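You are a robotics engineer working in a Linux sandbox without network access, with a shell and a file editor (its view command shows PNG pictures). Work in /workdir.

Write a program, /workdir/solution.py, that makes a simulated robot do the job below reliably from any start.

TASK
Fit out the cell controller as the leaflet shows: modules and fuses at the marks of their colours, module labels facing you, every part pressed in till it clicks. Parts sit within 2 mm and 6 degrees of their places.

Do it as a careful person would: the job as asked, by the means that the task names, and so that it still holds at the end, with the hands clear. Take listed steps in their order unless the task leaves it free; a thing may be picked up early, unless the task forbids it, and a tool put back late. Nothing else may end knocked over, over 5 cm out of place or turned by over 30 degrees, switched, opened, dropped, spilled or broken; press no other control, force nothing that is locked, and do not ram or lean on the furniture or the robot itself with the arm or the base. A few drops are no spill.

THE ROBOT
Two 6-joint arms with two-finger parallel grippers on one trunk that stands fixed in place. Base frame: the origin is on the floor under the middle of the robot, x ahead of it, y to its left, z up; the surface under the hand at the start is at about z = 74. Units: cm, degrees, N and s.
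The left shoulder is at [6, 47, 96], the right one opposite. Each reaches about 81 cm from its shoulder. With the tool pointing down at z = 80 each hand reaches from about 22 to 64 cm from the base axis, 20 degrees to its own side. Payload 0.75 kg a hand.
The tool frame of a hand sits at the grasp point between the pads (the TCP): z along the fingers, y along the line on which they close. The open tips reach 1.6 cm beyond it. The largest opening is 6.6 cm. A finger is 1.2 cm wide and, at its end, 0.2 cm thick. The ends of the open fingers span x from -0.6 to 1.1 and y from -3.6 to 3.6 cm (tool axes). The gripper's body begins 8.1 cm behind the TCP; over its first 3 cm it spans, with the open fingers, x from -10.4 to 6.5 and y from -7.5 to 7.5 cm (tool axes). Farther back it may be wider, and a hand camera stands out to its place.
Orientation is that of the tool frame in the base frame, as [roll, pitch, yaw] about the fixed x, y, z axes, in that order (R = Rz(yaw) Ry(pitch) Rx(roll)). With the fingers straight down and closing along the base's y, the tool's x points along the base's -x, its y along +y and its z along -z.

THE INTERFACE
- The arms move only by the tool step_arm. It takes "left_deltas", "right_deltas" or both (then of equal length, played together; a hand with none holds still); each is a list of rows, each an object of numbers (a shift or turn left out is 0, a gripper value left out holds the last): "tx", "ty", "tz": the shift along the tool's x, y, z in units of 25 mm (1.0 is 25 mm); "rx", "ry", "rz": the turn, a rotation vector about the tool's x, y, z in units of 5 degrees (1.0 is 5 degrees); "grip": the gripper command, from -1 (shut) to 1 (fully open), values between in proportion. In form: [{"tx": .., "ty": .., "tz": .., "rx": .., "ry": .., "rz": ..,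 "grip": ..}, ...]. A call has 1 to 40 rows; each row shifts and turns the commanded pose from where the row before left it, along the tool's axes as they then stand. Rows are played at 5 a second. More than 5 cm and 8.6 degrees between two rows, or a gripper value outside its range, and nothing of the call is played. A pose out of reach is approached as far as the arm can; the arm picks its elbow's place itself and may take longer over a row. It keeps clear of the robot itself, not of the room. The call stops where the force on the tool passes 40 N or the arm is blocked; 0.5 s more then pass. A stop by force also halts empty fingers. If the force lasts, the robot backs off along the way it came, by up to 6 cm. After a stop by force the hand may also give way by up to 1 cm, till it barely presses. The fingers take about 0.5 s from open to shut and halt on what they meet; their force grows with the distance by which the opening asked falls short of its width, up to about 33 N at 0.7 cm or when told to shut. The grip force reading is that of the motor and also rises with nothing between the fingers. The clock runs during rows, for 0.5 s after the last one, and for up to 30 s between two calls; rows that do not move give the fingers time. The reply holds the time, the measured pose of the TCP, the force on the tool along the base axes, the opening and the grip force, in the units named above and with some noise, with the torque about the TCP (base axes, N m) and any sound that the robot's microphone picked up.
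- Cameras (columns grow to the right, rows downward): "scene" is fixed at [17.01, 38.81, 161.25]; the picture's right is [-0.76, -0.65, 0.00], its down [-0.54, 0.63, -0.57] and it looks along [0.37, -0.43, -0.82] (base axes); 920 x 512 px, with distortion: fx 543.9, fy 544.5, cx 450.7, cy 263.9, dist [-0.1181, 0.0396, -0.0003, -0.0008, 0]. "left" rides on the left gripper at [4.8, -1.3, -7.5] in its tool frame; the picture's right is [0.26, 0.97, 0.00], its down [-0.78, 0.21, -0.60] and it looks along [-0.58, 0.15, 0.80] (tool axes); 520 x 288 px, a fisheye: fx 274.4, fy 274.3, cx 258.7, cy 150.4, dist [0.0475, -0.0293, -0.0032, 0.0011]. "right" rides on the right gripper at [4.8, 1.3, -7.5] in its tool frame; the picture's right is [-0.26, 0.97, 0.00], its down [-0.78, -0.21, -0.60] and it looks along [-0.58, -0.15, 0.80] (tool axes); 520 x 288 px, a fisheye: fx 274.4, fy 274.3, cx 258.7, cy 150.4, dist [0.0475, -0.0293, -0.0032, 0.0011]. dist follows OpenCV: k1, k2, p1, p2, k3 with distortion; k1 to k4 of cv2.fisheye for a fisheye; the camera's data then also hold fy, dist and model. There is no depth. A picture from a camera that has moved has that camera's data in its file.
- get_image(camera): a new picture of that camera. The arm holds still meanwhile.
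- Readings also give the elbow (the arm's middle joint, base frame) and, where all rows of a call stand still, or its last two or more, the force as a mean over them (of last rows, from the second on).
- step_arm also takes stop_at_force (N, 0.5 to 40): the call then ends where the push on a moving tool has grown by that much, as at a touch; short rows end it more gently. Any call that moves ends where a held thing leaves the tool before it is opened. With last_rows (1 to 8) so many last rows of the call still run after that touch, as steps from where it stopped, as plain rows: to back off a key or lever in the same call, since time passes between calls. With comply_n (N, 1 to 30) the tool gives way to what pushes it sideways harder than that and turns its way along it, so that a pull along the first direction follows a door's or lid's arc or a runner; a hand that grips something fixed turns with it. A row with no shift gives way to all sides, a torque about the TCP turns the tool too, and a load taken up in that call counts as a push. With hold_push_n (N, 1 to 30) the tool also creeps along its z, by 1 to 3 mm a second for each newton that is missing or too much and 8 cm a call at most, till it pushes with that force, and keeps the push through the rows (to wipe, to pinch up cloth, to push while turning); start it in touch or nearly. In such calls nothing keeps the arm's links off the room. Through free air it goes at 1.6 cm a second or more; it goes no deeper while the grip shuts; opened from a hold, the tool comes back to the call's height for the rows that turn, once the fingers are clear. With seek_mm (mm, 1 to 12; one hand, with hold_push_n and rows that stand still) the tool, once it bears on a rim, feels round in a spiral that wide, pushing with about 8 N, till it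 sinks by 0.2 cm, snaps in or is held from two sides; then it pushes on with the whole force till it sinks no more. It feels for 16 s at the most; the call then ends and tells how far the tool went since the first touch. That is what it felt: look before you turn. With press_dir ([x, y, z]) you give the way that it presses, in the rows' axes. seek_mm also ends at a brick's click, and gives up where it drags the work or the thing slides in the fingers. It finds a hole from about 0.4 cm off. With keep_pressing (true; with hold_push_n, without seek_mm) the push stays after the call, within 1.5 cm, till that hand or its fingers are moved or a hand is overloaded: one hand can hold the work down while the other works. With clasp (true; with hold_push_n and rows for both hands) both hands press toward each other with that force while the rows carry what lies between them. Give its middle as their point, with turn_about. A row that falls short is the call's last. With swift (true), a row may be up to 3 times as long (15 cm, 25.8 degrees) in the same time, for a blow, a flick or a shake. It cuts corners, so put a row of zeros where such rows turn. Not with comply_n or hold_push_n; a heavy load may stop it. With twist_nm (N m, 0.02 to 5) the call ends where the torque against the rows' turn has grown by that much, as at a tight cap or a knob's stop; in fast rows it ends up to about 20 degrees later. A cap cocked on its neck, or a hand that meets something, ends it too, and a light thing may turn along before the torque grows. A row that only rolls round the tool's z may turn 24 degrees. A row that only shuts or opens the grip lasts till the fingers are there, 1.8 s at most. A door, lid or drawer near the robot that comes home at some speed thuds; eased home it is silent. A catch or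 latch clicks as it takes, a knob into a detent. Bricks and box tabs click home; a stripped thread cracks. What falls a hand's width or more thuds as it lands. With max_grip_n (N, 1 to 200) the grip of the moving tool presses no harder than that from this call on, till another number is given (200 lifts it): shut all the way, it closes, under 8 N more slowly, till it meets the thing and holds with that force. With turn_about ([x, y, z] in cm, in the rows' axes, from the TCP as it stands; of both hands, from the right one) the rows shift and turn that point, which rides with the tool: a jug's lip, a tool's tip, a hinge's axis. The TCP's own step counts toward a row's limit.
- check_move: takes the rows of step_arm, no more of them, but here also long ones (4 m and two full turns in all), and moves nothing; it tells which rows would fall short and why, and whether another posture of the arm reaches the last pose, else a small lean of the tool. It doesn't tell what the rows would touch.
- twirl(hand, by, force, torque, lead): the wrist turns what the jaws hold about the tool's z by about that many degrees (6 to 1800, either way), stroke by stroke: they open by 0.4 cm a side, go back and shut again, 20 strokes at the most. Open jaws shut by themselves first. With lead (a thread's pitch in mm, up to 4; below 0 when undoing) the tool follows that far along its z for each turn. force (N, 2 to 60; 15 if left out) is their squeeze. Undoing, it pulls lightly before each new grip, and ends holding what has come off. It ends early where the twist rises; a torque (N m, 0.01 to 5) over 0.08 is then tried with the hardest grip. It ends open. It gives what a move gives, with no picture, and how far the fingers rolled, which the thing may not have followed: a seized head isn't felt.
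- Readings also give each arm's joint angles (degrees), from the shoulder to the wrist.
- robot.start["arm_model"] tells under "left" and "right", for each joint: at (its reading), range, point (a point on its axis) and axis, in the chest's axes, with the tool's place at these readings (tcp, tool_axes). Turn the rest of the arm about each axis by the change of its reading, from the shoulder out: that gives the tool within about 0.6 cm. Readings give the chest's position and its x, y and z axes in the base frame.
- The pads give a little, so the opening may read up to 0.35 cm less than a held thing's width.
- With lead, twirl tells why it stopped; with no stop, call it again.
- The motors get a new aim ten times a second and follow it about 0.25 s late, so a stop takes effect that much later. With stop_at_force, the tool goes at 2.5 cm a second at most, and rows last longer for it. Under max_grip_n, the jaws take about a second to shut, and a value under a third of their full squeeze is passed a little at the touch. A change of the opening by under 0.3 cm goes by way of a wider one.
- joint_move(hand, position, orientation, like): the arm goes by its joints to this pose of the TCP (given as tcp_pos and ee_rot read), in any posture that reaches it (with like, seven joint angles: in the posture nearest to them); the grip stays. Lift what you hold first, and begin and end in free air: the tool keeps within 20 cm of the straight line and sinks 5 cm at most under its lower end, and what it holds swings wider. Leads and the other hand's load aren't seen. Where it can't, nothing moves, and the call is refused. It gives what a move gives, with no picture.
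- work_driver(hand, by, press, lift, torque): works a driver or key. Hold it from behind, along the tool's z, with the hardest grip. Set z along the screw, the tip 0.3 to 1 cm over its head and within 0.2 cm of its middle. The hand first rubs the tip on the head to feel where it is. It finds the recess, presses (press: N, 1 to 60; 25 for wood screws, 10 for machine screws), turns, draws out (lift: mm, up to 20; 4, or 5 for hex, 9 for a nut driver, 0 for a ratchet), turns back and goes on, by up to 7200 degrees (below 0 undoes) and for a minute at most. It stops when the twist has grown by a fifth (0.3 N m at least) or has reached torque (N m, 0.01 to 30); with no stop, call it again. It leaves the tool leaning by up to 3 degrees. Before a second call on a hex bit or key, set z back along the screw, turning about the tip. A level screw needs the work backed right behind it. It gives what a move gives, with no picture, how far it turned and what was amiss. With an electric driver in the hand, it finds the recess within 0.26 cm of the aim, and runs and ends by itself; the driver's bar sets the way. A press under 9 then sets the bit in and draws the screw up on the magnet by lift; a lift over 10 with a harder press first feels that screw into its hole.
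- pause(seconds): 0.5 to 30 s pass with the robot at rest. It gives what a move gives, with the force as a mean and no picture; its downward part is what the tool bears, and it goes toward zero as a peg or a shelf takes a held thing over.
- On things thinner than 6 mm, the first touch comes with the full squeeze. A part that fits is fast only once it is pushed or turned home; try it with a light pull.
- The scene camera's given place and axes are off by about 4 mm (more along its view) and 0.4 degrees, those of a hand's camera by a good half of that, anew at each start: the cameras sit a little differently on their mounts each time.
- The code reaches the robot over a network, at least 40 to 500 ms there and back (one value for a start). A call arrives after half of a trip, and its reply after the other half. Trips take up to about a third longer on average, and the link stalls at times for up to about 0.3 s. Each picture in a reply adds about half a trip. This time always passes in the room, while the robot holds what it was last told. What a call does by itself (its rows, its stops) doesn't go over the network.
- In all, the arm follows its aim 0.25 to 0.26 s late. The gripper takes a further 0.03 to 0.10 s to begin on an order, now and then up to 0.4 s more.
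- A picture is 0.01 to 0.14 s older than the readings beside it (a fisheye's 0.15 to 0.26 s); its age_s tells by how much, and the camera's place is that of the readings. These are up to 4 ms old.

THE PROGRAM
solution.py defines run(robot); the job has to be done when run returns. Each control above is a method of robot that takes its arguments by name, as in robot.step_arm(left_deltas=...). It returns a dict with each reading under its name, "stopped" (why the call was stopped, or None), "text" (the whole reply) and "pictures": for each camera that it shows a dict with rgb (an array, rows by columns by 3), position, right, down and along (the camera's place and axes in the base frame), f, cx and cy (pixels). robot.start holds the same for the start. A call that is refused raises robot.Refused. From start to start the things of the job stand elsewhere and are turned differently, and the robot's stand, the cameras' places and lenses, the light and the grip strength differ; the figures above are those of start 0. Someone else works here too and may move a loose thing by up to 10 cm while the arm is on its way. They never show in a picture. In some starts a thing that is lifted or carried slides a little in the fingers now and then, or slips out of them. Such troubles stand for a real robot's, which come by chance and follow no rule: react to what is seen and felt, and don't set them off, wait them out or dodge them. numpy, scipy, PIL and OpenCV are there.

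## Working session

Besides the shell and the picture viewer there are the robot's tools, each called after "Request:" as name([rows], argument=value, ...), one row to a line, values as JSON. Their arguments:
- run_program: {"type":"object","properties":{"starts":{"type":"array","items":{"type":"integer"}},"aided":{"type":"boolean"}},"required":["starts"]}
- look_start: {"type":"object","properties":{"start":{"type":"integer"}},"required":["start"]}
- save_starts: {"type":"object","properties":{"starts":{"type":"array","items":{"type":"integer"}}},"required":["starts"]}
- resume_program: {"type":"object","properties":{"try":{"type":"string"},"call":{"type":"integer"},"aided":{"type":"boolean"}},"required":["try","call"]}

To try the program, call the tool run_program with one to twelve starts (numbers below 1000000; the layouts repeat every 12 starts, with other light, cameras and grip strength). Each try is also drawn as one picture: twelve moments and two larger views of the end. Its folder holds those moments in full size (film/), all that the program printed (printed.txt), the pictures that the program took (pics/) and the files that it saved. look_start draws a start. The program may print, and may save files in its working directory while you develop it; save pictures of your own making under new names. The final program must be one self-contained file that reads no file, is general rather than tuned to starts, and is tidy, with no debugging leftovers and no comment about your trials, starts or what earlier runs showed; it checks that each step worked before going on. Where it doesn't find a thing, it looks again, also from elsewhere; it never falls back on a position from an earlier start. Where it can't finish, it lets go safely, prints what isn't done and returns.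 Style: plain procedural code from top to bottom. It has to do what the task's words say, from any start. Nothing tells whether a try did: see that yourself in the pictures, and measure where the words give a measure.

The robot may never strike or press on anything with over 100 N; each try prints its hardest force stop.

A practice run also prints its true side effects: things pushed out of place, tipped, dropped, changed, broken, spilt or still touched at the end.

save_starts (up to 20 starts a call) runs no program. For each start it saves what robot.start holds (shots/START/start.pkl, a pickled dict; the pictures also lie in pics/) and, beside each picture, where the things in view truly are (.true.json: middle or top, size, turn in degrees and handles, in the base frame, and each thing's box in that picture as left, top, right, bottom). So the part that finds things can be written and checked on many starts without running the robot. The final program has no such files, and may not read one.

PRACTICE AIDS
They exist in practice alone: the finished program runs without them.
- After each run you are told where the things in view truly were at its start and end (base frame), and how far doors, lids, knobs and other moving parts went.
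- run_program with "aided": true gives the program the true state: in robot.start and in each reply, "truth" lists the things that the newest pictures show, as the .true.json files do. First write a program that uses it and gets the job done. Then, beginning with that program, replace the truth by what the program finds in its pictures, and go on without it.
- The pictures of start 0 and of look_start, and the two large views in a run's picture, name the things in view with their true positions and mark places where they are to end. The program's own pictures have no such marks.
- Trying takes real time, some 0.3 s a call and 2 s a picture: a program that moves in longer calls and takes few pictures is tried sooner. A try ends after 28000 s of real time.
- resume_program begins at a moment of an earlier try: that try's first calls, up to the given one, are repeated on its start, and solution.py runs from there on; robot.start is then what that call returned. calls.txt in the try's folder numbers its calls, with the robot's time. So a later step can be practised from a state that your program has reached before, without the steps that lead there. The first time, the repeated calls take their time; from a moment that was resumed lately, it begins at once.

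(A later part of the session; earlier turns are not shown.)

```bash
cd /workdir; cat src/a_head.py src/b_shapes.py src/c_vision.py
```

```text
"""Fits out the cell controller: modules, transceivers, terminal plugs, relays and fuses.

Lengths are in cm and angles in radians unless a name or a comment says otherwise.
A pose is a 4 x 4 matrix. A part's frame lies in the middle of its foot, with z up
and x pointing away from the robot when the part sits in its place.
"""
import re

import cv2
import numpy as np
from scipy.spatial.transform import Rotation

DEG = np.pi / 180
X, Y, Z = np.eye(3)


# ---------------------------------------------------------------- poses

def pose(position=(0, 0, 0), rotation=np.eye(3)):
    out = np.zeros(np.shape(rotation)[:-2] + (4, 4))
    out[..., :3, :3], out[..., :3, 3], out[..., 3, 3] = rotation, position, 1
    return out


def inverse(T):
    return pose(-T[:3, :3].T @ T[:3, 3], T[:3, :3].T)


def apply(T, points):
    return points @ np.swapaxes(T[..., :3, :3], -1, -2) + (T[:3, 3] if T.ndim == 2 else T[:, None, :3, 3])


def turn(axis, angle):
    return Rotation.from_rotvec(np.multiply.outer(angle, axis)).as_matrix()


def rotvec(R):
    return Rotation.from_matrix(R).as_rotvec()


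def shifted(T, step):
    return pose(T[:3, 3] + step, T[:3, :3])


def nudged(T, twist, about):
    """T after a shift and a turn about a point, both given along the base axes."""
    R = turn(twist[3:], 1.0)
    return pose(about + twist[:3] - R @ about, R) @ T


def difference(A, B):
    """The shift and the turn, along the base axes, that lead from B to A."""
    return np.r_[A[:3, 3] - B[:3, 3], rotvec(A[:3, :3] @ B[:3, :3].T)]


def yaw_of(T):
    return np.arctan2(T[1, 0] - T[0, 1], T[0, 0] + T[1, 1])


def lean_of(T):
    return np.arccos(np.clip(T[2, 2], -1, 1))


def unit(v):
    return v / (np.linalg.norm(v, axis=-1, keepdims=True) + 1e-9)


def wrapped(angle):
    return (angle + np.pi) % (2 * np.pi) - np.pi


# ---------------------------------------------------------------- what the things look like

# Steel mirrors what is round it and has no colour of its own; its values are negative to mark that.
PAINT = dict(mat=(88, 125, 98), plate=(160, 165, 150), rail=(150, 160, 142), black=(55, 56, 52),
             pit=(28, 30, 26), gold=(165, 135, 50), white=(215, 215, 195), led=(80, 210, 90),
             orange=(210, 120, 40), steel=(-60, -60, -60), power=(130, 136, 128), network=(50, 92, 150),
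             input=(205, 210, 190), drive=(58, 58, 54), safety=(200, 170, 35), plug=(66, 135, 70),
             relay=(210, 120, 40), red=(165, 40, 35), blue=(50, 100, 170), fibre=(135, 85, 165),
             holder=(55, 56, 52))
MODULES = ('power', 'network', 'input', 'drive', 'safety')
SIZE = dict({name: (5.57, 2.98, 6.02) for name in MODULES}, plug=(3.74, 1.74, 2.48), relay=(2.71, 2.14, 4.03),
            red=(2.6, 1.43, 2.62), blue=(2.6, 1.43, 2.62), fibre=(1.18, 1.4, 5.0), holder=(3.95, 7.94, 2.42))
FOOT = 0.8
RIM, HOLDER_FLOOR = 2.15, 0.5
BAY_X, BAY_Y = 3.51, (9.2, 4.6, 0, -4.6, -9.2)
ROW_X, RELAY_Y, FUSE_Y = -4.3, (9.2, 4.6, 0), dict(red=-5.2, blue=-9.4)
SLOT_X, CAGE_X = 0.41, (1.71, -0.9)
FEET = dict({name: (4.4, 2.2) for name in MODULES}, plug=(3.2, 1.15), relay=(2.2, 1.6), red=(2.2, 1.1),
            blue=(2.2, 1.1), fibre=(0.85, 1.35))
DEPTHS = dict({name: FOOT for name in MODULES}, plug=0.75, relay=0.55, red=0.55, blue=0.55, fibre=3.0)


def block(x, y, length, width, low, high, paint, shade=1.0):
    return [(x - length / 2, y - width / 2, low, x + length / 2, y + width / 2, high,
             *np.multiply(PAINT[paint], shade))]


def pierced(x, y, length, width, low, high, paint, holes):
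    """A block with holes (x, y, length, width) in a row along x."""
    boxes, start, colour = [], x - length / 2, PAINT[paint]
    for hx, hy, hl, hw in holes:
        boxes += [(start, y - width / 2, low, hx - hl / 2, y + width / 2, high, *colour),
                  (hx - hl / 2, y - width / 2, low, hx + hl / 2, hy - hw / 2, high, *colour),
                  (hx - hl / 2, hy + hw / 2, low, hx + hl / 2, y + width / 2, high, *colour)]
        start = hx + hl / 2
    return boxes + [(start, y - width / 2, low, x + length / 2, y + width / 2, high, *colour)]


def lining(x, y, length, width, low, high, paint, shade=1.0):
    """The floor and the four walls of a hole."""
    skin = 0.008
    boxes = block(x, y, length, width, low, low + skin, paint, shade)
    for side in (-0.5, 0.5):
        boxes += block(x + side * length, y, skin, width, low, high - skin, paint, shade)
        boxes += block(x, y + side * width, length, skin, low, high - skin, paint, shade)
    return boxes


def plate_boxes():
    boxes = block(0.1, 0, 16.94, 27.95, 0, 0.34, 'plate') + block(3.5, 0, 6.7, 23.5, 0.34, 1.13, 'pit', 1.3)
    for name, y in zip(MODULES, BAY_Y):
        hole, low, high = (BAY_X, y, 4.51, 2.31), y - 2.3 - 0.3 * (y < -9), y + 2.3 + 0.3 * (y > 9)
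        boxes += pierced(3.5, (low + high) / 2, 6.79, high - low, 1.13, 2.13, 'rail', [hole])
        boxes += pierced(3.42, y, 6.36, 4.08, 2.13, 2.15, name, [hole]) + lining(*hole, 1.15, 2.15, 'pit', 1.4)
        boxes += block(BAY_X, y, 3.44, 1.25, 1.15, 1.17, 'gold')
    for y, width in [(y, 2.77) for y in RELAY_Y] + [(y, 2.27) for y in FUSE_Y.values()]:
        hole = (ROW_X, y, 2.3, width - 1.06)
        boxes += pierced(ROW_X, y, 3.77, width, 0.34, 2.12, 'black', [hole]) + lining(*hole, 1.34, 2.12, 'pit')
        boxes += block(ROW_X, y, 1.43, hole[3] / 2, 1.34, 1.36, 'gold')
    for name, y in FUSE_Y.items():
        boxes += block(-7.15, y, 1.28, 2.79, 0.34, 0.36, name)
    return boxes


def part_boxes(kind, close_up=False):
    length, width, height = SIZE[kind]
    if kind in MODULES:
        cages = kind == 'network'
        holes = [(x, 0, 0.95, 1.44) for x in sorted(CAGE_X)] if cages else [(SLOT_X, 0, 3.31, 1.27)]
        floor = height - DEPTHS['fibre' if cages else 'plug']
        boxes = block(0, 0, 4.4, 2.2, 0, FOOT, 'pit') + block(0, 0, length, width, FOOT, floor, kind)
        boxes += pierced(0, 0, length, width, floor, height, kind, holes)
        for hole in holes:
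            boxes += lining(*hole, floor, height, kind, 0.3 if cages else 0.5)
        boxes += block(-2.33, 0, 0.6, 2.4, height, height + 0.02, 'black', 1.1)
        for y in (-0.8, 0, 0.8):
            boxes += block(-2.33, y, 0.44, 0.44, height, height + 0.06, 'led')
        return boxes + block(-length / 2, 0, 0.02, 2.61, 1.38, 5.45, 'white', 1.2)
    if kind == 'plug':
        boxes = block(0, 0, 3.2, 1.15, 0, FOOT, kind) + block(0, 0, length, width, FOOT, height, kind)
        for x in (np.arange(6) - 2.5) * 0.59:
            boxes += block(x, 0, 0.36, 0.36, height, height + 0.06, 'orange')
            for y in (-0.53, 0.53) if close_up else ():
                boxes += block(x, y, 0.37, 0.37, height, height + 0.005, 'black')
        return boxes
    if kind == 'relay':
        return (block(0, 0, 2.2, 1.6, 0, FOOT, 'pit') + block(0, 0, length, width, FOOT, 1.18, 'pit')
                + block(0, 0, length, width, 1.18, height, kind)
                + block(0, 0, 1.22, 0.83, height, height + 0.025, 'white'))
    if kind == 'fibre':
        return (block(0, 0, 0.85, 1.35, 0, 3.0, 'steel') + block(0, 0, length, width, 3.0, 4.5, 'steel', 2.0)
                + block(0, 0, length, width, 4.5, height, kind)
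                + [box for y in (-0.33, 0.33) for box in block(0, y, 0.49, 0.5, height, height + 0.005, 'steel')])
    if kind == 'holder':
        return block(0, 0, length, width, 0, height, kind)
    return block(0, 0, 2.2, 1.1, 0, FOOT, 'gold', 0.7) + block(0, 0, length, width, FOOT, height, kind)


def make_shape(boxes, solids=None):
    """Painted boxes, points every millimetre along their edges, and the solids to keep clear of."""
    boxes = np.array(boxes, float)
    low, high = boxes[:, :3], boxes[:, 3:6]
    points, along, rank = [], [], []
    for box in boxes:
        ends = box[:6].reshape(2, 3)
        thin = ends[1] - ends[0] < 0.03
        if thin[:2].any() and box[6:].sum() < 400:
            continue
        for a, i, j in np.ndindex(3, 2, 2):
            b, c = (a + 1) % 3, (a + 2) % 3
            if thin[a] or (thin[b] and not i) or (thin[c] and not j):
                continue
            span = ends[1, a] - ends[0, a] - 0.1
            count = max(1, int(span / 0.1))
            edge = np.zeros((count, 3))
            edge[:, a] = ends[0, a] + 0.05 + span * (np.arange(count) + 0.5) / count
            edge[:, b], edge[:, c] = ends[i, b], ends[j, c]
            points.append(edge)
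            along += [a] * count
            rank += list(np.arange(count) - count // 2)
    bounds = np.r_[low.min(0), high.max(0)]
    return dict(low=low, high=high, colour=boxes[:, 6:], points=np.vstack(points), along=np.array(along),
                rank=np.array(rank), bounds=bounds, solids=np.array(solids or [bounds])[:, :6])


SHAPES = {kind: make_shape(part_boxes(kind)) for kind in SIZE}
CLOSE_UPS = dict(plug=make_shape(part_boxes('plug', close_up=True)))
SHAPES['plate'] = make_shape(plate_boxes(), block(0.1, 0, 17, 28, -2, 0.36, 'plate')
                             + block(3.5, 0, 6.8, 23.6, 0, 2.15, 'rail')
                             + [box for y in RELAY_Y for box in block(ROW_X, y, 3.8, 2.8, 0, 2.15, 'black')]
                             + [box for y in FUSE_Y.values() for box in block(ROW_X, y, 3.8, 2.3, 0, 2.15, 'black')])


# ---------------------------------------------------------------- fitting shapes to pictures

CONTRAST = (1.6 * np.eye(3) - 0.8 / 3).astype('f4')     # gloss and shade make hue a surer cue than brightness


def camera_pose(picture):
    axes = np.transpose([picture['right'], picture['down'], picture['along']])
    return pose(picture['position'], Rotation.from_matrix(axes).as_matrix())


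def project(view, points):
    """Pixels of points in the base frame."""
    x, y, z = np.moveaxis((points - view['camera'][:3, 3]) @ view['camera'][:3, :3], -1, 0)
    d = view['dist']
    if view['model'] == 'fisheye':
        radius = np.hypot(x, y) + 1e-12
        angle = np.minimum(np.arctan2(radius, z), 1.4)
        a2 = angle * angle
        scale = angle * (1 + a2 * (d[0] + a2 * (d[1] + a2 * (d[2] + a2 * d[3])))) / radius
        u, v = x * scale, y * scale
    else:
        a, b = x / np.maximum(z, 1), y / np.maximum(z, 1)
        r2 = a * a + b * b
        scale = 1 + r2 * (d[0] + r2 * (d[1] + r2 * d[4]))
        u = a * scale + 2 * d[2] * a * b + d[3] * (r2 + 2 * a * a)
        v = b * scale + 2 * d[3] * a * b + d[2] * (r2 + 2 * b * b)
    return np.stack([u * view['f'] + view['cx'], v * view['fy'] + view['cy']], -1)


def read_pixels(image, pixels):
    grid = pixels.reshape(len(pixels), -1, 2).astype(np.float32)
    values = cv2.remap(image, grid[..., 0], grid[..., 1], cv2.INTER_LINEAR, borderMode=cv2.BORDER_CONSTANT)
    return values.reshape(pixels.shape[:-1] + image.shape[2:])


def hit_boxes(origin, slopes, low, high):
    """Where rays enter boxes, and where they pass each pair of faces."""
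    a, b = (low - origin) * slopes[:, None], (high - origin) * slopes[:, None]
    near, far = np.minimum(a, b), np.maximum(a, b)
    enter = np.maximum(np.maximum(near[..., 0], near[..., 1]), near[..., 2])
    leave = np.minimum(np.minimum(far[..., 0], far[..., 1]), far[..., 2])
    return np.where((enter <= leave) & (enter > 0), enter, np.inf), near


def shape_of(thing, view):
    """A thing's shape, with its finest marks only where the camera is near enough to show them."""
    near = np.linalg.norm(thing['pose'][:3, 3] - view['camera'][:3, 3]) < 20
    return (CLOSE_UPS if near and thing['kind'] in CLOSE_UPS else SHAPES)[thing['kind']]


def cast_rays(view, rays, things):
    """For rays from the camera: the distance, the expected colour and which thing they meet."""
    origin = view['camera'][:3, 3]
    distance = (view['table'] - 0.3 - origin[2]) / np.minimum(rays[:, 2], -1e-3)
    colour = np.tile(np.array(PAINT['mat'], float), (len(rays), 1))
    owner = np.full(len(rays), -1)
    for index, thing in enumerate(things):
        shape, T = shape_of(thing, view), thing['pose']
        start, local = apply(inverse(T), origin), rays @ T[:3, :3]
        slopes = 1 / np.where(abs(local) < 1e-9, 1e-9, local)
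        i = np.flatnonzero(hit_boxes(start, slopes, shape['bounds'][:3], shape['bounds'][3:])[0][:, 0] < distance)
        if len(i):
            enter, near = hit_boxes(*(a.astype('f4') for a in (start, slopes[i], shape['low'], shape['high'])))
            each, box = np.arange(len(i)), enter.argmin(1)
            first, axis = enter[each, box], near[each, box].argmax(1)
            keep = first < distance[i]
            i, box, axis = i[keep], box[keep], axis[keep]
            light = 0.6 - 0.4 * np.sign(local[i, axis]) * T[2, axis]
            distance[i], colour[i], owner[i] = first[keep], shape['colour'][box] * light[:, None], index
    return distance, colour, owner


def visible_edges(view, targets, others, gap=3.0, side=2.2, hidden_too=False):
    """Points on the targets' edges, `gap` pixels apart, that should show as clean colour steps."""
    things, origin = targets + others, view['camera'][:3, 3]
    shapes = [shape_of(t, view) for t in targets]
    points = np.vstack([apply(t['pose'], s['points']) for t, s in zip(targets, shapes)])
    tangent = np.vstack([t['pose'][:3, :3].T[s['along']] for t, s in zip(targets, shapes)])
    rank = np.concatenate([s['rank'] for s in shapes])
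    pixels = project(view, points)
    step = project(view, points + 0.1 * tangent) - pixels
    length, distance = np.linalg.norm(step, axis=1) + 1e-9, np.linalg.norm(points - origin, axis=1)
    rays = (points - origin) / distance[:, None]
    keep = rank % 2 ** np.clip(np.round(np.log2(gap / length)), 0, 5).astype(int) == 0
    keep &= (rays @ view['camera'][:3, 2] > 0.3) & (length > 0.025 * view['f'] / distance)
    if not hidden_too:
        keep &= read_pixels(view['open'], pixels) > 0.99
    i = np.flatnonzero(keep)
    i = i[cast_rays(view, rays[i], things)[0] > distance[i] - 0.03]
    across = unit(np.cross(rays[i], tangent[i])) / view['f']
    _, colour, owner = cast_rays(view, np.vstack([rays[i] + s * across for s in (-side, -0.3, 0.3, side)]), things)
    colour, owner = colour.reshape(4, -1, 3), owner.reshape(4, -1)[1:3]
    normal = np.stack([-step[i, 1], step[i, 0]], 1) / length[i, None]
    normal *= np.sign(((project(view, origin + rays[i] + across) - pixels[i]) * normal).sum(1))[:, None]
    jumps = np.linalg.norm(np.diff(colour, axis=0), axis=2)
    keep = (jumps[1] > 18) & (jumps[0] < 14) & (jumps[2] < 14) & ((owner >= 0) & (owner < len(targets))).any(0)
    return dict(points=points[i[keep]], tangent=tangent[i[keep]], pixels=pixels[i[keep]], normal=normal[keep],
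                change=unit((colour[2] - colour[1]) @ CONTRAST)[keep], steel=(colour[1:3, keep, 0] < 0).any(0))


def match_edges(view, edges, reach):
    """How far along its normal each edge really lies (pixels), and how clearly it shows."""
    steps = np.arange(-reach - 1, reach + 1.01, 0.5)
    line = read_pixels(view['contrast'], edges['pixels'][:, None] + steps[:, None] * edges['normal'][:, None])
    slope = line[:, 3:] + line[:, 2:-1] - line[:, 1:-2] - line[:, :-3]
    steps = (steps[3:] + steps[:-3]) / 2
    size = np.linalg.norm(slope, axis=2)
    strength = np.where(edges['steel'][:, None], size, (slope * edges['change'][:, None]).sum(2))
    agree = (strength / (size + 1e-6))[:, 1:-1]
    before, here, after = strength[:, :-2], strength[:, 1:-1], strength[:, 2:]
    peak = (here >= before) & (here > after) & (here > 6) & (agree > 0.5)
    score = peak * np.sqrt(abs(here)) * agree ** 2 / (1 + (steps[1:-1] / (0.7 * reach)) ** 2)
    best = np.arange(len(score)), score.argmax(1)
    a, b, c = before[best], here[best], after[best]
    offset = steps[best[1] + 1] + 0.25 * np.clip((a - c) / np.minimum(a - 2 * b + c, -1e-6), -1, 1)
    return offset, peak[best] * np.minimum(b / 30, 1)


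def moved(things, move):
    return [dict(thing, pose=move @ thing['pose']) for thing in things]


def edge_errors(view, points, normal, wanted, centre):
    """How far edge points lie from where the picture shows them, and how a move about `centre` changes that."""
    pixels = project(view, points)
    slope = np.stack([((project(view, points + 1e-3 * e) - pixels) * normal).sum(1) for e in (X, Y, Z)], 1) * 1e3
    return np.c_[((wanted - pixels) * normal).sum(1), slope, np.cross(points - centre, slope)]


def fit_edges(views, targets, others, about, spread, reaches, move=np.eye(4), axes=np.eye(3)):
    """The rigid move of the targets that lays their edges best on those in the views.

    `spread` is how far they may be off: shifts along `axes`, and turns about these at the point `about`.
    The result tells the move, its covariance, and how many and what share of the edges were found.
    """
    both = np.kron(np.eye(2), axes)
    prior = both @ np.diag(1 / np.square(spread)) @ both.T
    result = dict(move=move, covariance=np.linalg.inv(prior), count=0, share=0.0, scatter=1.0)
    for reach in reaches:
        matches, clarity = [], []
        for view in views:
            edges = visible_edges(view, moved(targets, move), others)
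            if len(edges['points']) >= 8:
                offset, clear = match_edges(view, edges, reach)
                wanted, clarity = edges['pixels'] + offset[:, None] * edges['normal'], np.r_[clarity, clear]
                matches.append((view, apply(inverse(move), edges['points']), edges['normal'], wanted))
        if not matches:
            return dict(result, count=0, share=0.0)
        for _ in range(4):
            centre = apply(move, about)
            rows = np.vstack([edge_errors(view, apply(move, rest), normal, wanted, centre)
                              for view, rest, normal, wanted in matches])
            error, J = rows[:, 0], rows[:, 1:]
            weight = clarity / (1 + (error / (0.25 * reach)) ** 2)
            covariance = np.linalg.inv((J.T * weight) @ J + prior)
            so_far = np.r_[centre - about, rotvec(move[:3, :3])]
            move = nudged(move, covariance @ ((J.T * weight) @ error - prior @ so_far), centre)
        found = (abs(error) < 1) & (clarity > 0)
        result = dict(move=move, covariance=covariance, count=int(found.sum()), share=found.mean(),
                      scatter=np.minimum(abs(error), 1).mean())
    return result


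def slopes_of(view, blur):
    """The picture's colour slopes along columns and rows, nearly of unit length where they are clear."""
    key = 'slopes', round(blur, 1)
    if key not in view:
        image = cv2.GaussianBlur(view['contrast'], (0, 0), key[1])
        slopes = np.dstack([cv2.Sobel(image, -1, 1, 0), cv2.Sobel(image, -1, 0, 1)]) / 8
        slopes *= (view['open'] / np.sqrt((slopes * slopes).sum(2) + 9))[..., None]
        view[key] = np.pad(slopes, ((1, 1), (1, 1), (0, 0)))
    return view[key]


def score_edges(view, edges, pixels, blur):
    """How well the edges agree with the picture, for many ways to lay them on it."""
    slopes = slopes_of(view, blur)
    column, row = np.moveaxis(np.rint(pixels + 1).astype(int), -1, 0)
    seen = slopes[np.clip(row, 0, slopes.shape[0] - 1), np.clip(column, 0, slopes.shape[1] - 1)]
    expected = np.hstack([edges['change'] * edges['normal'][:, :1], edges['change'] * edges['normal'][:, 1:]])
    score = np.einsum('...nc,nc->...', seen, (expected * ~edges['steel'][:, None]).astype('f4'))
    (nx, ny), steel = edges['normal'][edges['steel']].T[..., None], seen[..., edges['steel'], :]
    across, along = steel[..., :3] * nx + steel[..., 3:] * ny, steel[..., :3] * ny - steel[..., 3:] * nx
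    return score + (np.linalg.norm(across, axis=-1) - np.linalg.norm(along, axis=-1)).sum(-1)


def search_edges(view, targets, others, axis, about, angles, ways, reach, count=13):
    """The best of many moves of the targets: turns about an axis, and shifts along two ways."""
    grid = np.linspace(-reach, reach, count)
    pitch = (grid[1] - grid[0]) * view['f'] / np.linalg.norm(about - view['camera'][:3, 3])
    best = 0.0, np.eye(4)
    for angle in angles:
        move = nudged(np.eye(4), np.r_[0, 0, 0, angle * axis], about)
        edges = visible_edges(view, moved(targets, move), others, max(3, pitch * 2), 1.0, hidden_too=True)
        if len(edges['points']) >= 8:
            u, v = ((project(view, edges['points'] + 0.1 * way) - edges['pixels']) / 0.1 for way in ways)
            pixels = edges['pixels'] + grid[:, None, None, None] * u + grid[:, None, None] * v
            score = score_edges(view, edges, pixels, max(1.0, 0.6 * pitch)) / len(edges['points'])
            i, j = np.unravel_index(score.argmax(), score.shape)
            if score[i, j] > best[0]:
                best = score[i, j], shifted(move, grid[i] * ways[0] + grid[j] * ways[1])
    return best


def finger_outlines(opening):
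    """The corners of the convex pieces that make up both fingers, in the tool frame."""
    return [piece * [1, side, 1] + [0, side * opening / 2, 0] for side in (-1, 1) for piece in FINGER]


def greenness(colours):
    return colours[..., 1] / (colours[..., [0, 2]].max(-1) + 1)


def make_view(picture, camera, table, tool=None, opening=None):
    """A picture made ready for fitting; 'open' is 1 where neither a finger nor the border is."""
    view = dict(picture, camera=camera, table=table)
    view['image'] = cv2.GaussianBlur(picture['rgb'].astype('f4'), (0, 0), 0.6)
    covered = np.zeros(picture['rgb'].shape[:2], np.uint8)
    if tool is not None:
        blend = np.linspace(0, 1, 6)[:, None, None, None]
        for corners in finger_outlines(opening):
            points = apply(tool, (corners[:, None] * blend + corners * (1 - blend)).reshape(-1, 3))
            points = points[(points - camera[:3, 3]) @ camera[:3, 2] > 0.3]
            cv2.fillConvexPoly(covered, cv2.convexHull(np.rint(project(view, points)).astype(np.int32)), 1)
        covered = cv2.dilate(covered, cv2.getStructuringElement(cv2.MORPH_ELLIPSE, (11, 11)))
    view['open'] = np.pad(1 - covered[3:-3, 3:-3], 3).astype('f4')
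    mat = view['image'][view['open'] > 0]
    mat = mat[greenness(mat) > max(1.1, np.percentile(greenness(mat), 60))]
    if len(mat) > 500:
        view['image'] *= np.array(PAINT['mat'], 'f4') / np.median(mat, 0)
    view['contrast'] = view['image'] @ CONTRAST
    view['image'] = np.where(picture['rgb'] > 247, np.maximum(view['image'], 225), view['image'])
    return view
```

```bash
cd /workdir; cat dev/dbg.py dev/tr.py; ls runs | tail -30; ls dev
```

```text
import pickle,time,sys
np.set_printoptions(linewidth=200,suppress=True,precision=2)
OUT=[None]
def print_(*a): import builtins; builtins.print(*a)
def P(*a):
    if OUT[0] is None: OUT[0]=open('out.txt','a')
    print(' '.join(map(str,a)).replace('np.float64','').replace('array','').replace('step_arm ',''),file=OUT[0],flush=True)
VIEWS=[]
def overlay(view,targets,others=(),s=2):
    im=cv2.resize(np.ascontiguousarray(view['rgb'][:,:,::-1]),None,fx=s,fy=s,interpolation=cv2.INTER_CUBIC)
    if len(targets):
        for u in visible_edges(view,list(targets),list(others),side=0.4)['pixels']: cv2.circle(im,tuple(np.rint((u+.5)*s-.5).astype(int)),1 if s>2 else 0,(255,0,255),-1)
    return im
def slim(view): return {k:v for k,v in view.items() if isinstance(k,str) and k not in('image','open','labels')}
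def dump(cell,name):
    pickle.dump({k:v for k,v in cell.items() if k!='robot'},open(name,'wb'))
def wrap(name,after):
    f=globals()[name]
    def g(*a,**k):
        t=time.process_time();r=f(*a,**k);after(r,time.process_time()-t,*a,**k);return r
    globals()[name]=g
NCALL=[0];CAP=[1800];LAST={}
class Spy:
    def __init__(s,r,n=0): s.r=r;s.start=r.start;s.Refused=r.Refused;NCALL[0]=n
    def __getattr__(s,k):
        def f(**kw):
            r=getattr(s.r,k)(**kw);NCALL[0]+=1
            if NCALL[0]>CAP[0]: raise ValueError('cap')
            if r.get('truth'): LAST['truth']=r['truth']
            if 'time_s' in r: LAST['t']=r['time_s']
            extra=[l for l in r['text'].split('\n') if l and not l.startswith(('stops so far','time_s','left_','right_','chest','left joints','right joints'))]
            if extra and k!='get_image': P('  #',NCALL[0],k,' | '.join(extra)[:400])
            return r
        return f
def load(robot,name,n=0):
    cell=pickle.load(open('/workdir/runs/'+name,'rb'));cell['robot']=Spy(robot,n);return cell
def tpose(t): return pose([*t['centre'][:2],t['foot_top_z'][0]],turn(Z,(t['yaw']+90)*DEG))
def stock(cell):
    return '; '.join(f"{t['kind']} {t['pose'][0,3]:.1f} {t['pose'][1,3]:.1f} {yaw_of(t['pose'])/DEG:.0f} q{t['quality']:.2f} n{t['count']}" for t in sorted(loose_parts(cell),key=lambda t:t['kind']))
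def save(view,name,targets=(),others=()):
    cv2.imwrite(name+'.png',overlay(view,targets,others));pickle.dump(slim(view),open(name+'.pkl','wb'))
def d6(A,B): return difference(A,B)/[.1,.1,.1,DEG,DEG,DEG]
def true_of(part):
    m=middle_of(part);L=[t for t in LAST.get('truth',[]) if np.linalg.norm(t['centre']-m)<1.5]
    if not L: return ''
    t=min(L,key=lambda t:np.linalg.norm(t['centre']-m));return f"true-est {(t['centre']-m)*10} tilt {t.get('tilt')}/{lean_of(part['pose'])/DEG:.0f}"
def trace():
    def corner(arm,seat):
        k=arm['held']['kind'];return d6(held_pose(arm),seat)
    S={}
    def mp(r,t,cell,arm,goal,pace,learn=False):
        if 'seat' in S and arm['held']:
            k=arm['held']['kind'];way=np.array([-1,-arm['sign'],0]);c=way*[*FEET[k],0]/2;w=apply(S['seat'],c+way*.05+DEPTHS[k]*Z)
            P('  mv',NCALL[0],'aim',((apply(goal,c)-w)*10*(way+Z)).round(1),'at',((apply(held_pose(arm),c)-w)*10*(way+Z)).round(1),'rot',d6(held_pose(arm),S['seat'])[3:].round(1),'F',arm['force'])
    wrap('move_part',mp)
    def ms(r,t,cell,arm,view,job):
        S['seat']=r;P(' seat',NCALL[0],d6(r,cell['plate']['pose']@job['seat']));mv=r@inverse(cell['plate']['pose']@job['seat'])
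        save(view,f's{NCALL[0]}',[arm['held']]*bool(arm['held'])+moved([t for t in cell['things'] if 'merit' not in t],mv))
    wrap('measure_seat',ms)
    mh=measure_hold
    def mh2(cell,arm,view):
        old=arm['held']['in_hand'];view['prior']=(arm['side'],arm['held']['kind'],old,arm['opening']);f=mh(cell,arm,view);T=tool_of(arm);P(' hold',NCALL[0],round(f,2),d6(T@arm['held']['in_hand'],T@old),true_of(arm['held']));return f
    globals()['measure_hold']=mh2
    wrap('choose',lambda r,t,cell,job:(S.pop('seat',0),dump(cell,f'cell{NCALL[0]}.pkl'),P('CHOOSE',NCALL[0],LAST.get('t'),time.strftime('%H:%M'),job['name'],round(t,1),r and (r['part']['kind'],r['arm']['side'],r['final'],round(np.arccos(min(1,-(r['start']@r['grasp'])[2,2]))/DEG),float(r['width']),np.array(r['gaps']),apply(r['grasp'],TIP),r['start'][:3,3],'RESCUE' if r['goal'] is None else r['goal'][:3,3],round(r['cost'],1)))))
    wrap('pick',lambda r,t,cell,plan:P(' pick',NCALL[0],r,plan['arm']['opening'],r and apply(inverse(plan['arm']['held']['in_hand']),TIP)))
    wrap('examine',lambda r,t,cell,g:P(' examine',NCALL[0],r,round(t),'guess',middle_of(g),round(g['score'],1),round(g['quality'],2),r and (lambda p:(middle_of(p),p['pose'][2,:3],round(p['score'],1),round(p['quality'],2),p['perched'],true_of(p)))(cell['things'][-1])))
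    wrap('adopt',lambda r,t,cell,job:job['part'] and P('ADOPT',job['name']))
    wrap('put_aside',lambda r,t,cell,arm:P('ASIDE',NCALL[0]))
    wrap('spot_part',lambda r,t,cell,view,part:P(' spot',NCALL[0],r,part['pose'][:3,3],round(yaw_of(part['pose'])/DEG,1),round(t,1)))
    lg=let_go
    def lg2(cell,arm,gap,thing):
        if 'seat' in S:
            P(' seated',d6(held_pose(arm),S['seat']))
            if SEATED:
                v=look(cell,arm);v['tool']=tool_of(arm);v['opening']=arm['opening'];v['part']=dict(arm['held'],pose=held_pose(arm));v['seat']=S['seat'];save(v,f'z{NCALL[0]}_'+arm['held']['kind'])
        lg(cell,arm,gap,thing)
    globals()['let_go']=lg2
    wrap('insert',lambda r,t,cell,arm,job,gap:(S.pop('seat',0),P('RESULT',job['name'],r,cell['sounds'],unlatched(cell))))
    wrap('press_home',lambda r,t,cell,job:P('REPRESS',NCALL[0],job['name'],cell['sounds'],unlatched(cell)))
    wrap('search',lambda r,t,cell,kind:P('SEARCH',NCALL[0],kind,round(t),lacking(cell,kind),[(p['pose'][:3,3],p['pose'][2,:3],round(p['quality'],2)) for p in loose_parts(cell,kind)]))
    wrap('take_stock',lambda r,t,cell:P('STOCK',NCALL[0],round(t),cell['plate']['pose'][:3,3],[a['offset']/DEG for a in cell['arms']],stock(cell)))
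    wrap('press',lambda r,t,cell,arm:P('  press',NCALL[0],arm['held'] and 'seat' in S and d6(held_pose(arm),S['seat']),'q1',(arm['read'][1]/DEG).round(1)))
    wrap('grip_suits',lambda r,t,cell,arm,job:r or P(' UNSUITED'))
    wrap('set_down',lambda r,t,cell,arm,goal,gap:P(' down',NCALL[0],cell['things'][-1]['pose'][:3,3]))
    def lk(v,t,cell,arm=None):
        v['truth']=LAST.get('truth');v['n']=NCALL[0]
        if arm: v['tool']=tool_of(arm);v['opening']=arm['opening'];v['side']=arm['side']
        if sys._getframe(2).f_code.co_name in('look_from','pick'): pickle.dump(slim(v),open(f'v{NCALL[0]}.pkl','wb'))
    wrap('look',lk)
    gl=glide
    def gl2(cell,arm,path,pace=3.5,learn=True):
        rec=dict(n=NCALL[0],side=arm['side'],start=arm['read'].copy(),goal=reachable(arm,np.array(path))[-1]-arm['offset'],sag=arm['sag'].copy(),play=arm['play'].copy(),h0=arm['heading'].copy(),c0=arm['command'].copy(),pace=pace,learn=learn,held=arm['held'] and arm['held']['kind'])
        gl(cell,arm,path,pace,learn);rec.update(h=arm['heading'].copy(),c=arm['command'].copy(),end=arm['read'].copy());pickle.dump(rec,open('glides.pkl','ab'))
    globals()['glide']=gl2
    wrap('withdraw',lambda r,t,cell:(dump(cell,'end.pkl'),P('END',NCALL[0],LAST.get('t'),[j['name'] for j in cell['jobs'] if not j['part']],unlatched(cell))))
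    rc=recover
    def rc2(cell):
        if cell['stopped']: P('RECOVER',NCALL[0]);dump(cell,f'stop{NCALL[0]}.pkl')
        rc(cell)
    globals()['recover']=rc2
    mc=make_cell
    globals()['make_cell']=lambda robot:mc(Spy(robot))
SEATED=False
def getview(run,n,side,cell,opening):
    import json,glob
    f=glob.glob(f'/workdir/runs/{run}/pics/*_{side}.png');f=sorted(f)[n] if n<0 else [x for x in f if int(x.split('/')[-1].split('_')[0])==n][0];j=json.load(open(f[:-3]+'json'));p=dict(j,rgb=cv2.imread(f)[:,:,::-1].copy())
    arm=cell['arms'][side=='right'];arm['read']=solve_joints(arm,camera_pose(p)@inverse(arm['mount']),arm['read']);T=tool_of(arm)
    return make_view(p,T@mount_of(arm),cell['table'],T,opening)
trace()
024_start26
024_start27
024_start28
024_start29
024_start30
024_start34
025_start36
025_start37
025_start38
025_start39
025_start40
025_start41
025_start42
025_start43
025_start44
025_start45
025_start46
025_start47
026_start48
026_start49
026_start50
026_start51
026_start52
026_start53
026_start54
026_start55
026_start56
026_start57
026_start58
026_start59
ba.py
ba2.py
base0.py
col.py
cov.py
dbg.py
det.pkl
det.py
det2.py
dr.py
dr2.py
drops.pkl
drops.py
e1.py
e2.py
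e3.py
ed.py
ev.py
exp1.py
exp2.py
exp3.py
exp4.py
exp5.py
fake.py
fing.pkl
fing.py
g1.py
g2.py
g3.py
g4.py
geo.py
h1.py
lib.py
mont.py
perch.pkl
perch.py
perch.txt
pf.py
pf.txt
pl.py
pl1.txt
pl2.txt
pv.py
q1.pkl
q1.py
rep.py
rests.py
sh.sh
sp.pkl
sp.py
sum.sh
t.py
t1.py
t10.py
t11.py
t12.py
t13.py
t2.py
t3.py
t4.py
t5.py
t6.py
t7.py
t8.py
t9.py
tr.py
vis0.py
vv.py
z.py
```

```bash
cd /workdir; cat dev/sh.sh; cat dev/h1.py; cat dev/ed.py; awk '/CHOOSE/ && /blue/ {f=1} f' runs/026_start48/out.txt | cut -c1-220 | head -70; ls runs/026_start48/pics | tail -30
```

```text
#!/bin/bash
# condensed log: sh.sh RUN FROM TO
awk -v a=${2:-0} -v b=${3:-99999} '/^CHOOSE/{n=$2} n>=a&&n<b' /workdir/runs/$1/out.txt | grep -v "${4:-^  mv\|^ seat \|^  press\|^ down\|^ seated}" | sed 's/[][()'"'"']//g; s/  */ /g; s/ ,/,/g; s/heard: //; s/true-est/te/' | cut -c1-${W:-170}
from det import *
import lib
def one(run):
    cells=sorted(glob.glob(f'/workdir/runs/{run}/cell*.pkl'),key=num);out=[]
    for f in sorted(glob.glob(f'/workdir/runs/{run}/s[0-9]*.pkl'),key=num):
        v=pickle.load(open(f,'rb'))
        if 'prior' not in v: continue
        cell=pickle.load(open([c for c in cells if num(c)<num(f)][-1],'rb'));side,kind,ih,op=v['prior'];arm=cell['arms'][side=='right']
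        v=make_view(v,v['camera'],v['table'],v['tool'],v['opening']);arm['read']=joints_for(arm,v['tool'])-arm['offset']
        arm['held']=dict(kind=kind,in_hand=ih);log=[];fe=lib.fit_edges
        def fe2(*a,**k): r=fe(*a,**k);log.append((round(float(r['share']),2),r['count']));return r
        lib.fit_edges=fe2;r=measure_hold(cell,arm,v);lib.fit_edges=fe
        T=v['tool'];d=d6(T@arm['held']['in_hand'],T@ih);LAST['truth']=v['truth']
        tt=[t for t in v['truth'] or [] if np.linalg.norm(t['centre']-middle_of(arm['held']))<2]
        out.append((run,num(f),kind,log,d,(tt[0]['tilt']-lean_of(arm['held']['pose'])/DEG) if tt else np.nan,(tt[0]['centre']-middle_of(arm['held']))*10 if tt else np.full(3,np.nan),r))
    return out
if __name__=='__main__':
    R=sum(Pool(2).map(one,[f'023_start{i}' for i in range(12,24)]+[f'025_start{i}' for i in range(36,48)]),[])
    for run in {r[0] for r in R}:
        b=np.nanmedian([r[6] for r in R if r[0]==run],0)
        for r in R:
            if r[0]==run: r[6][:]-=b
    for k in SIZE:
        G=[r for r in R if r[2]==k]
        if G: print(k,len(G),'share',np.percentile([r[7] for r in G],[0,10,50]),'rms',np.sqrt(np.nanmean([r[6]**2 for r in G],0)),'tilt',np.sqrt(np.nanmean([r[5]**2 for r in G])).round(1))
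    for r in R:
        if r[7]<.62 or abs(r[4][3:]).max()>6 or abs(r[4][:3]).max()>4.5 or abs(r[5])>4: print(r[0][9:],r[1],r[2],r[3],r[4].round(0),round(r[5]),r[6].round(0))
def sub(f,a,b,n=1):
    f='/workdir/src/'+f.replace('f_find.py','f_find0.py');s=open(f).read();assert s.count(a)>=1,(f,a[:60]);assert n==0 or s.count(a)==n,(f,a[:60],s.count(a));open(f,'w').write(s.replace(a,b))
def redef(f,name,text):
    import re
    f='/workdir/src/'+f.replace('f_find.py','f_find0.py');s=open(f).read();m=re.search(r'^def %s\(.*?(?=^\S|\Z)'%name,s,re.S|re.M)
    i=m.start();j=re.compile(r'^\S',re.M).search(s,s.index('\n',i));j=j.start() if j else len(s)
    open(f,'w').write(s[:i]+(text.strip('\n')+'\n\n\n' if text else '')+s[j:])
CHOOSE 826 1751.0 17:55 blue fuse 0.0 ('blue', 'right', True, 10, 1.43, ([1., 1.]), ([0.  , 0.  , 1.95]), ([ 54.11, -36.68,  74.3 ]), ([ 51.41, -15.32,  75.89]), (0.1))
 spot 828 True [ 54.18 -36.4   74.26] -14.5 0.0
DROP 832 blue [ 53.95 -36.57  77.24]
RECOVER 833
 examine 847 True 6 guess [ 53.59 -36.51  75.86] 19.4 0.9 (([ 53.66, -36.62,  75.6 ]), ([-0., -0.,  1.]), (20.4), (0.9), np.False_, 'true-est [-2.58  0.2  -2.98] tilt 0/0')
SEARCH 847 blue 14 False [(([ 53.66, -36.62,  74.29]), ([-0., -0.,  1.]), (0.9))]
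CHOOSE 847 1792.2 17:56 blue fuse 0.0 ('blue', 'right', True, 10, 1.43, ([1., 1.]), ([0.  , 0.  , 1.95]), ([ 53.66, -36.62,  74.29]), ([ 51.41, -15.32,  75.89]), (0.1))
 spot 849 True [ 53.89 -36.4   74.29] -13.9 0.0
 pick 853 True 1.4 [-0.12 -0.    1.9 ]
 hold 855 0.1 [0. 0. 0. 0. 0. 0.] true-est [-5.63 -1.09 -2.27] tilt 11/11
RESULT blue fuse False ['snap'] 0
 hold 857 0.58 [-1.21  0.31  0.8   0.64  1.06 -0.31] true-est [-3.63 -1.17 -2.8 ] tilt 1/1
 down 862 [ 34.87 -14.75  74.29]
ASIDE 862
 examine 875 True 6 guess [ 34.75 -14.77  75.42] 18.1 0.95 (([ 34.77, -14.88,  75.6 ]), ([ 0., -0.,  1.]), (18.4), (0.88), np.False_, 'true-est [-3.71 -0.22 -2.98] tilt 0/0')
SEARCH 875 blue 14 False [(([ 34.77, -14.88,  74.29]), ([ 0., -0.,  1.]), (0.88))]
CHOOSE 875 1864.5 17:58 blue fuse 0.0 ('blue', 'right', True, 10, 1.43, ([1., 1.]), ([0.  , 0.  , 1.95]), ([ 34.77, -14.88,  74.29]), ([ 51.41, -15.32,  75.89]), (0.1))
 spot 877 True [ 34.84 -14.65  74.3 ] -45.3 0.0
 pick 881 True 1.39 [0.08 0.   1.85]
 hold 883 0.24 [0. 0. 0. 0. 0. 0.] true-est [-2.99 -0.85 -2.45] tilt 11/11
RESULT blue fuse False ['snap'] 0
 hold 885 0.58 [ 0.29 -1.05  0.45  0.45  0.76 -0.02] true-est [-3.69 -1.28 -3.71] tilt 0/1
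 down 890 [ 34.74 -14.71  74.29]
ASIDE 890
 examine 903 True 6 guess [ 34.69 -14.65  75.3 ] 18.7 0.92 (([ 34.65, -14.79,  75.6 ]), ([-0.,  0.,  1.]), (18.3), (0.87), np.False_, 'true-est [-3.5  -0.08 -2.98] tilt 0/0')
SEARCH 903 blue 13 False [(([ 34.65, -14.79,  74.29]), ([-0.,  0.,  1.]), (0.87))]
CHOOSE 903 1930.3 17:59 blue fuse 0.0 ('blue', 'right', True, 10, 1.43, ([1., 1.]), ([0.  , 0.  , 1.95]), ([ 34.65, -14.79,  74.29]), ([ 51.41, -15.32,  75.89]), (0.1))
 spot 905 True [ 34.6  -14.55  74.29] -44.8 0.0
 pick 910 True 1.37 [0.11 0.   1.79]
 hold 912 0.22 [0. 0. 0. 0. 0. 0.] true-est [-3.26 -0.93 -1.9 ] tilt 11/11
RESULT blue fuse False ['snap'] 0
 hold 914 0.34 [0. 0. 0. 0. 0. 0.] true-est [-2.92 -3.28 -1.49] tilt 1/0
 down 919 [ 34.85 -14.78  74.29]
ASIDE 919
 examine 932 True 6 guess [ 34.77 -14.89  75.41] 18.3 0.89 (([ 34.9 , -14.99,  75.6 ]), ([-0.,  0.,  1.]), (19.2), (0.86), np.False_, 'true-est [-3.96 -1.12 -2.98] tilt 0/0')
SEARCH 932 blue 13 False [(([ 34.9 , -14.99,  74.29]), ([-0.,  0.,  1.]), (0.86))]
CHOOSE 932 1998.1 18:00 blue fuse 0.0 ('blue', 'right', True, 10, 1.43, ([1., 1.]), ([0.  , 0.  , 1.95]), ([ 34.9 , -14.99,  74.29]), ([ 51.41, -15.32,  75.89]), (0.1))
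 spot 934 True [ 34.91 -14.91  74.3 ] -44.5 0.0
 pick 938 True 1.36 [-0.22  0.    1.8 ]
 hold 940 0.59 [-1.77 -0.22  0.33 -0.68  3.11  0.82] true-est [-2.72 -0.8  -2.87] tilt 11/9
 hold 943 0.73 [-0.08  0.37 -1.22  0.18  0.75  0.2 ] true-est [-3.18 -1.11 -1.82] tilt 13/11
 seat 943 [ 1.76 -0.68 -1.82  0.16 -0.04 -0.14]
  mv 944 aim [-2.5 -2.5  5. ] at [-3.  -1.6  5.3] rot [ 8.8 -6.7  0. ] F [0.  0.6 2.3]
  mv 945 aim [-2.5 -2.5 -4.5] at [-3.9 -3.7 -0.6] rot [ 8.9 -7.4  0.1] F [-1.  -2.2  5.9]
  mv 946 aim [ 1.5  1.5 -7.5] at [-2.3 -1.6 -2.1] rot [ 8.6 -6.8  0.1] F [1.1 2.2 5.2]
  mv 947 aim [ 3.5  3.5 -8.5] at [ 0.8 -1.6 -2.7] rot [ 7.4 -5.8 -0.1] F [ 0.7 -0.6  3.7]
  mv 948 aim [ 5.5  5.5 -9. ] at [ 1.5 -1.4 -2.5] rot [ 6.3 -5.1  0.2] F [-0.6  2.   3. ]
  mv 949 aim [ 2.7  2.7 -8.5] at [ 1.8 -1.4 -1.9] rot [ 0.8 -1.   0.3] F [-3.  -2.1  6.3]
  # 950 heard: snap
  mv 950 aim [-0.5 -0.5 -9. ] at [ 1.2 -1.6 -4.9] rot [ 0.2 -0.2  0. ] F [-6.8 -3.7  7.7]
  press 951 [-1.66  1.18  0.31 -0.05  0.08 -0.14] q1 44.4
 seated [-1.66  1.18  0.31 -0.05  0.08 -0.14]
RESULT blue fuse True ['snap'] 0
END 955 2048.7 [] 0
958_right.json
958_right.png
960_right.json
960_right.png
962_right.json
962_right.png
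965_right.json
965_right.png
967_right.json
967_right.png
969_right.json
969_right.png
976_right.json
976_right.png
979_right.json
979_right.png
986_right.json
986_right.png
988_right.json
988_right.png
990_right.json
990_right.png
992_right.json
992_right.png
995_right.json
995_right.png
997_right.json
997_right.png
999_right.json
999_right.png
```

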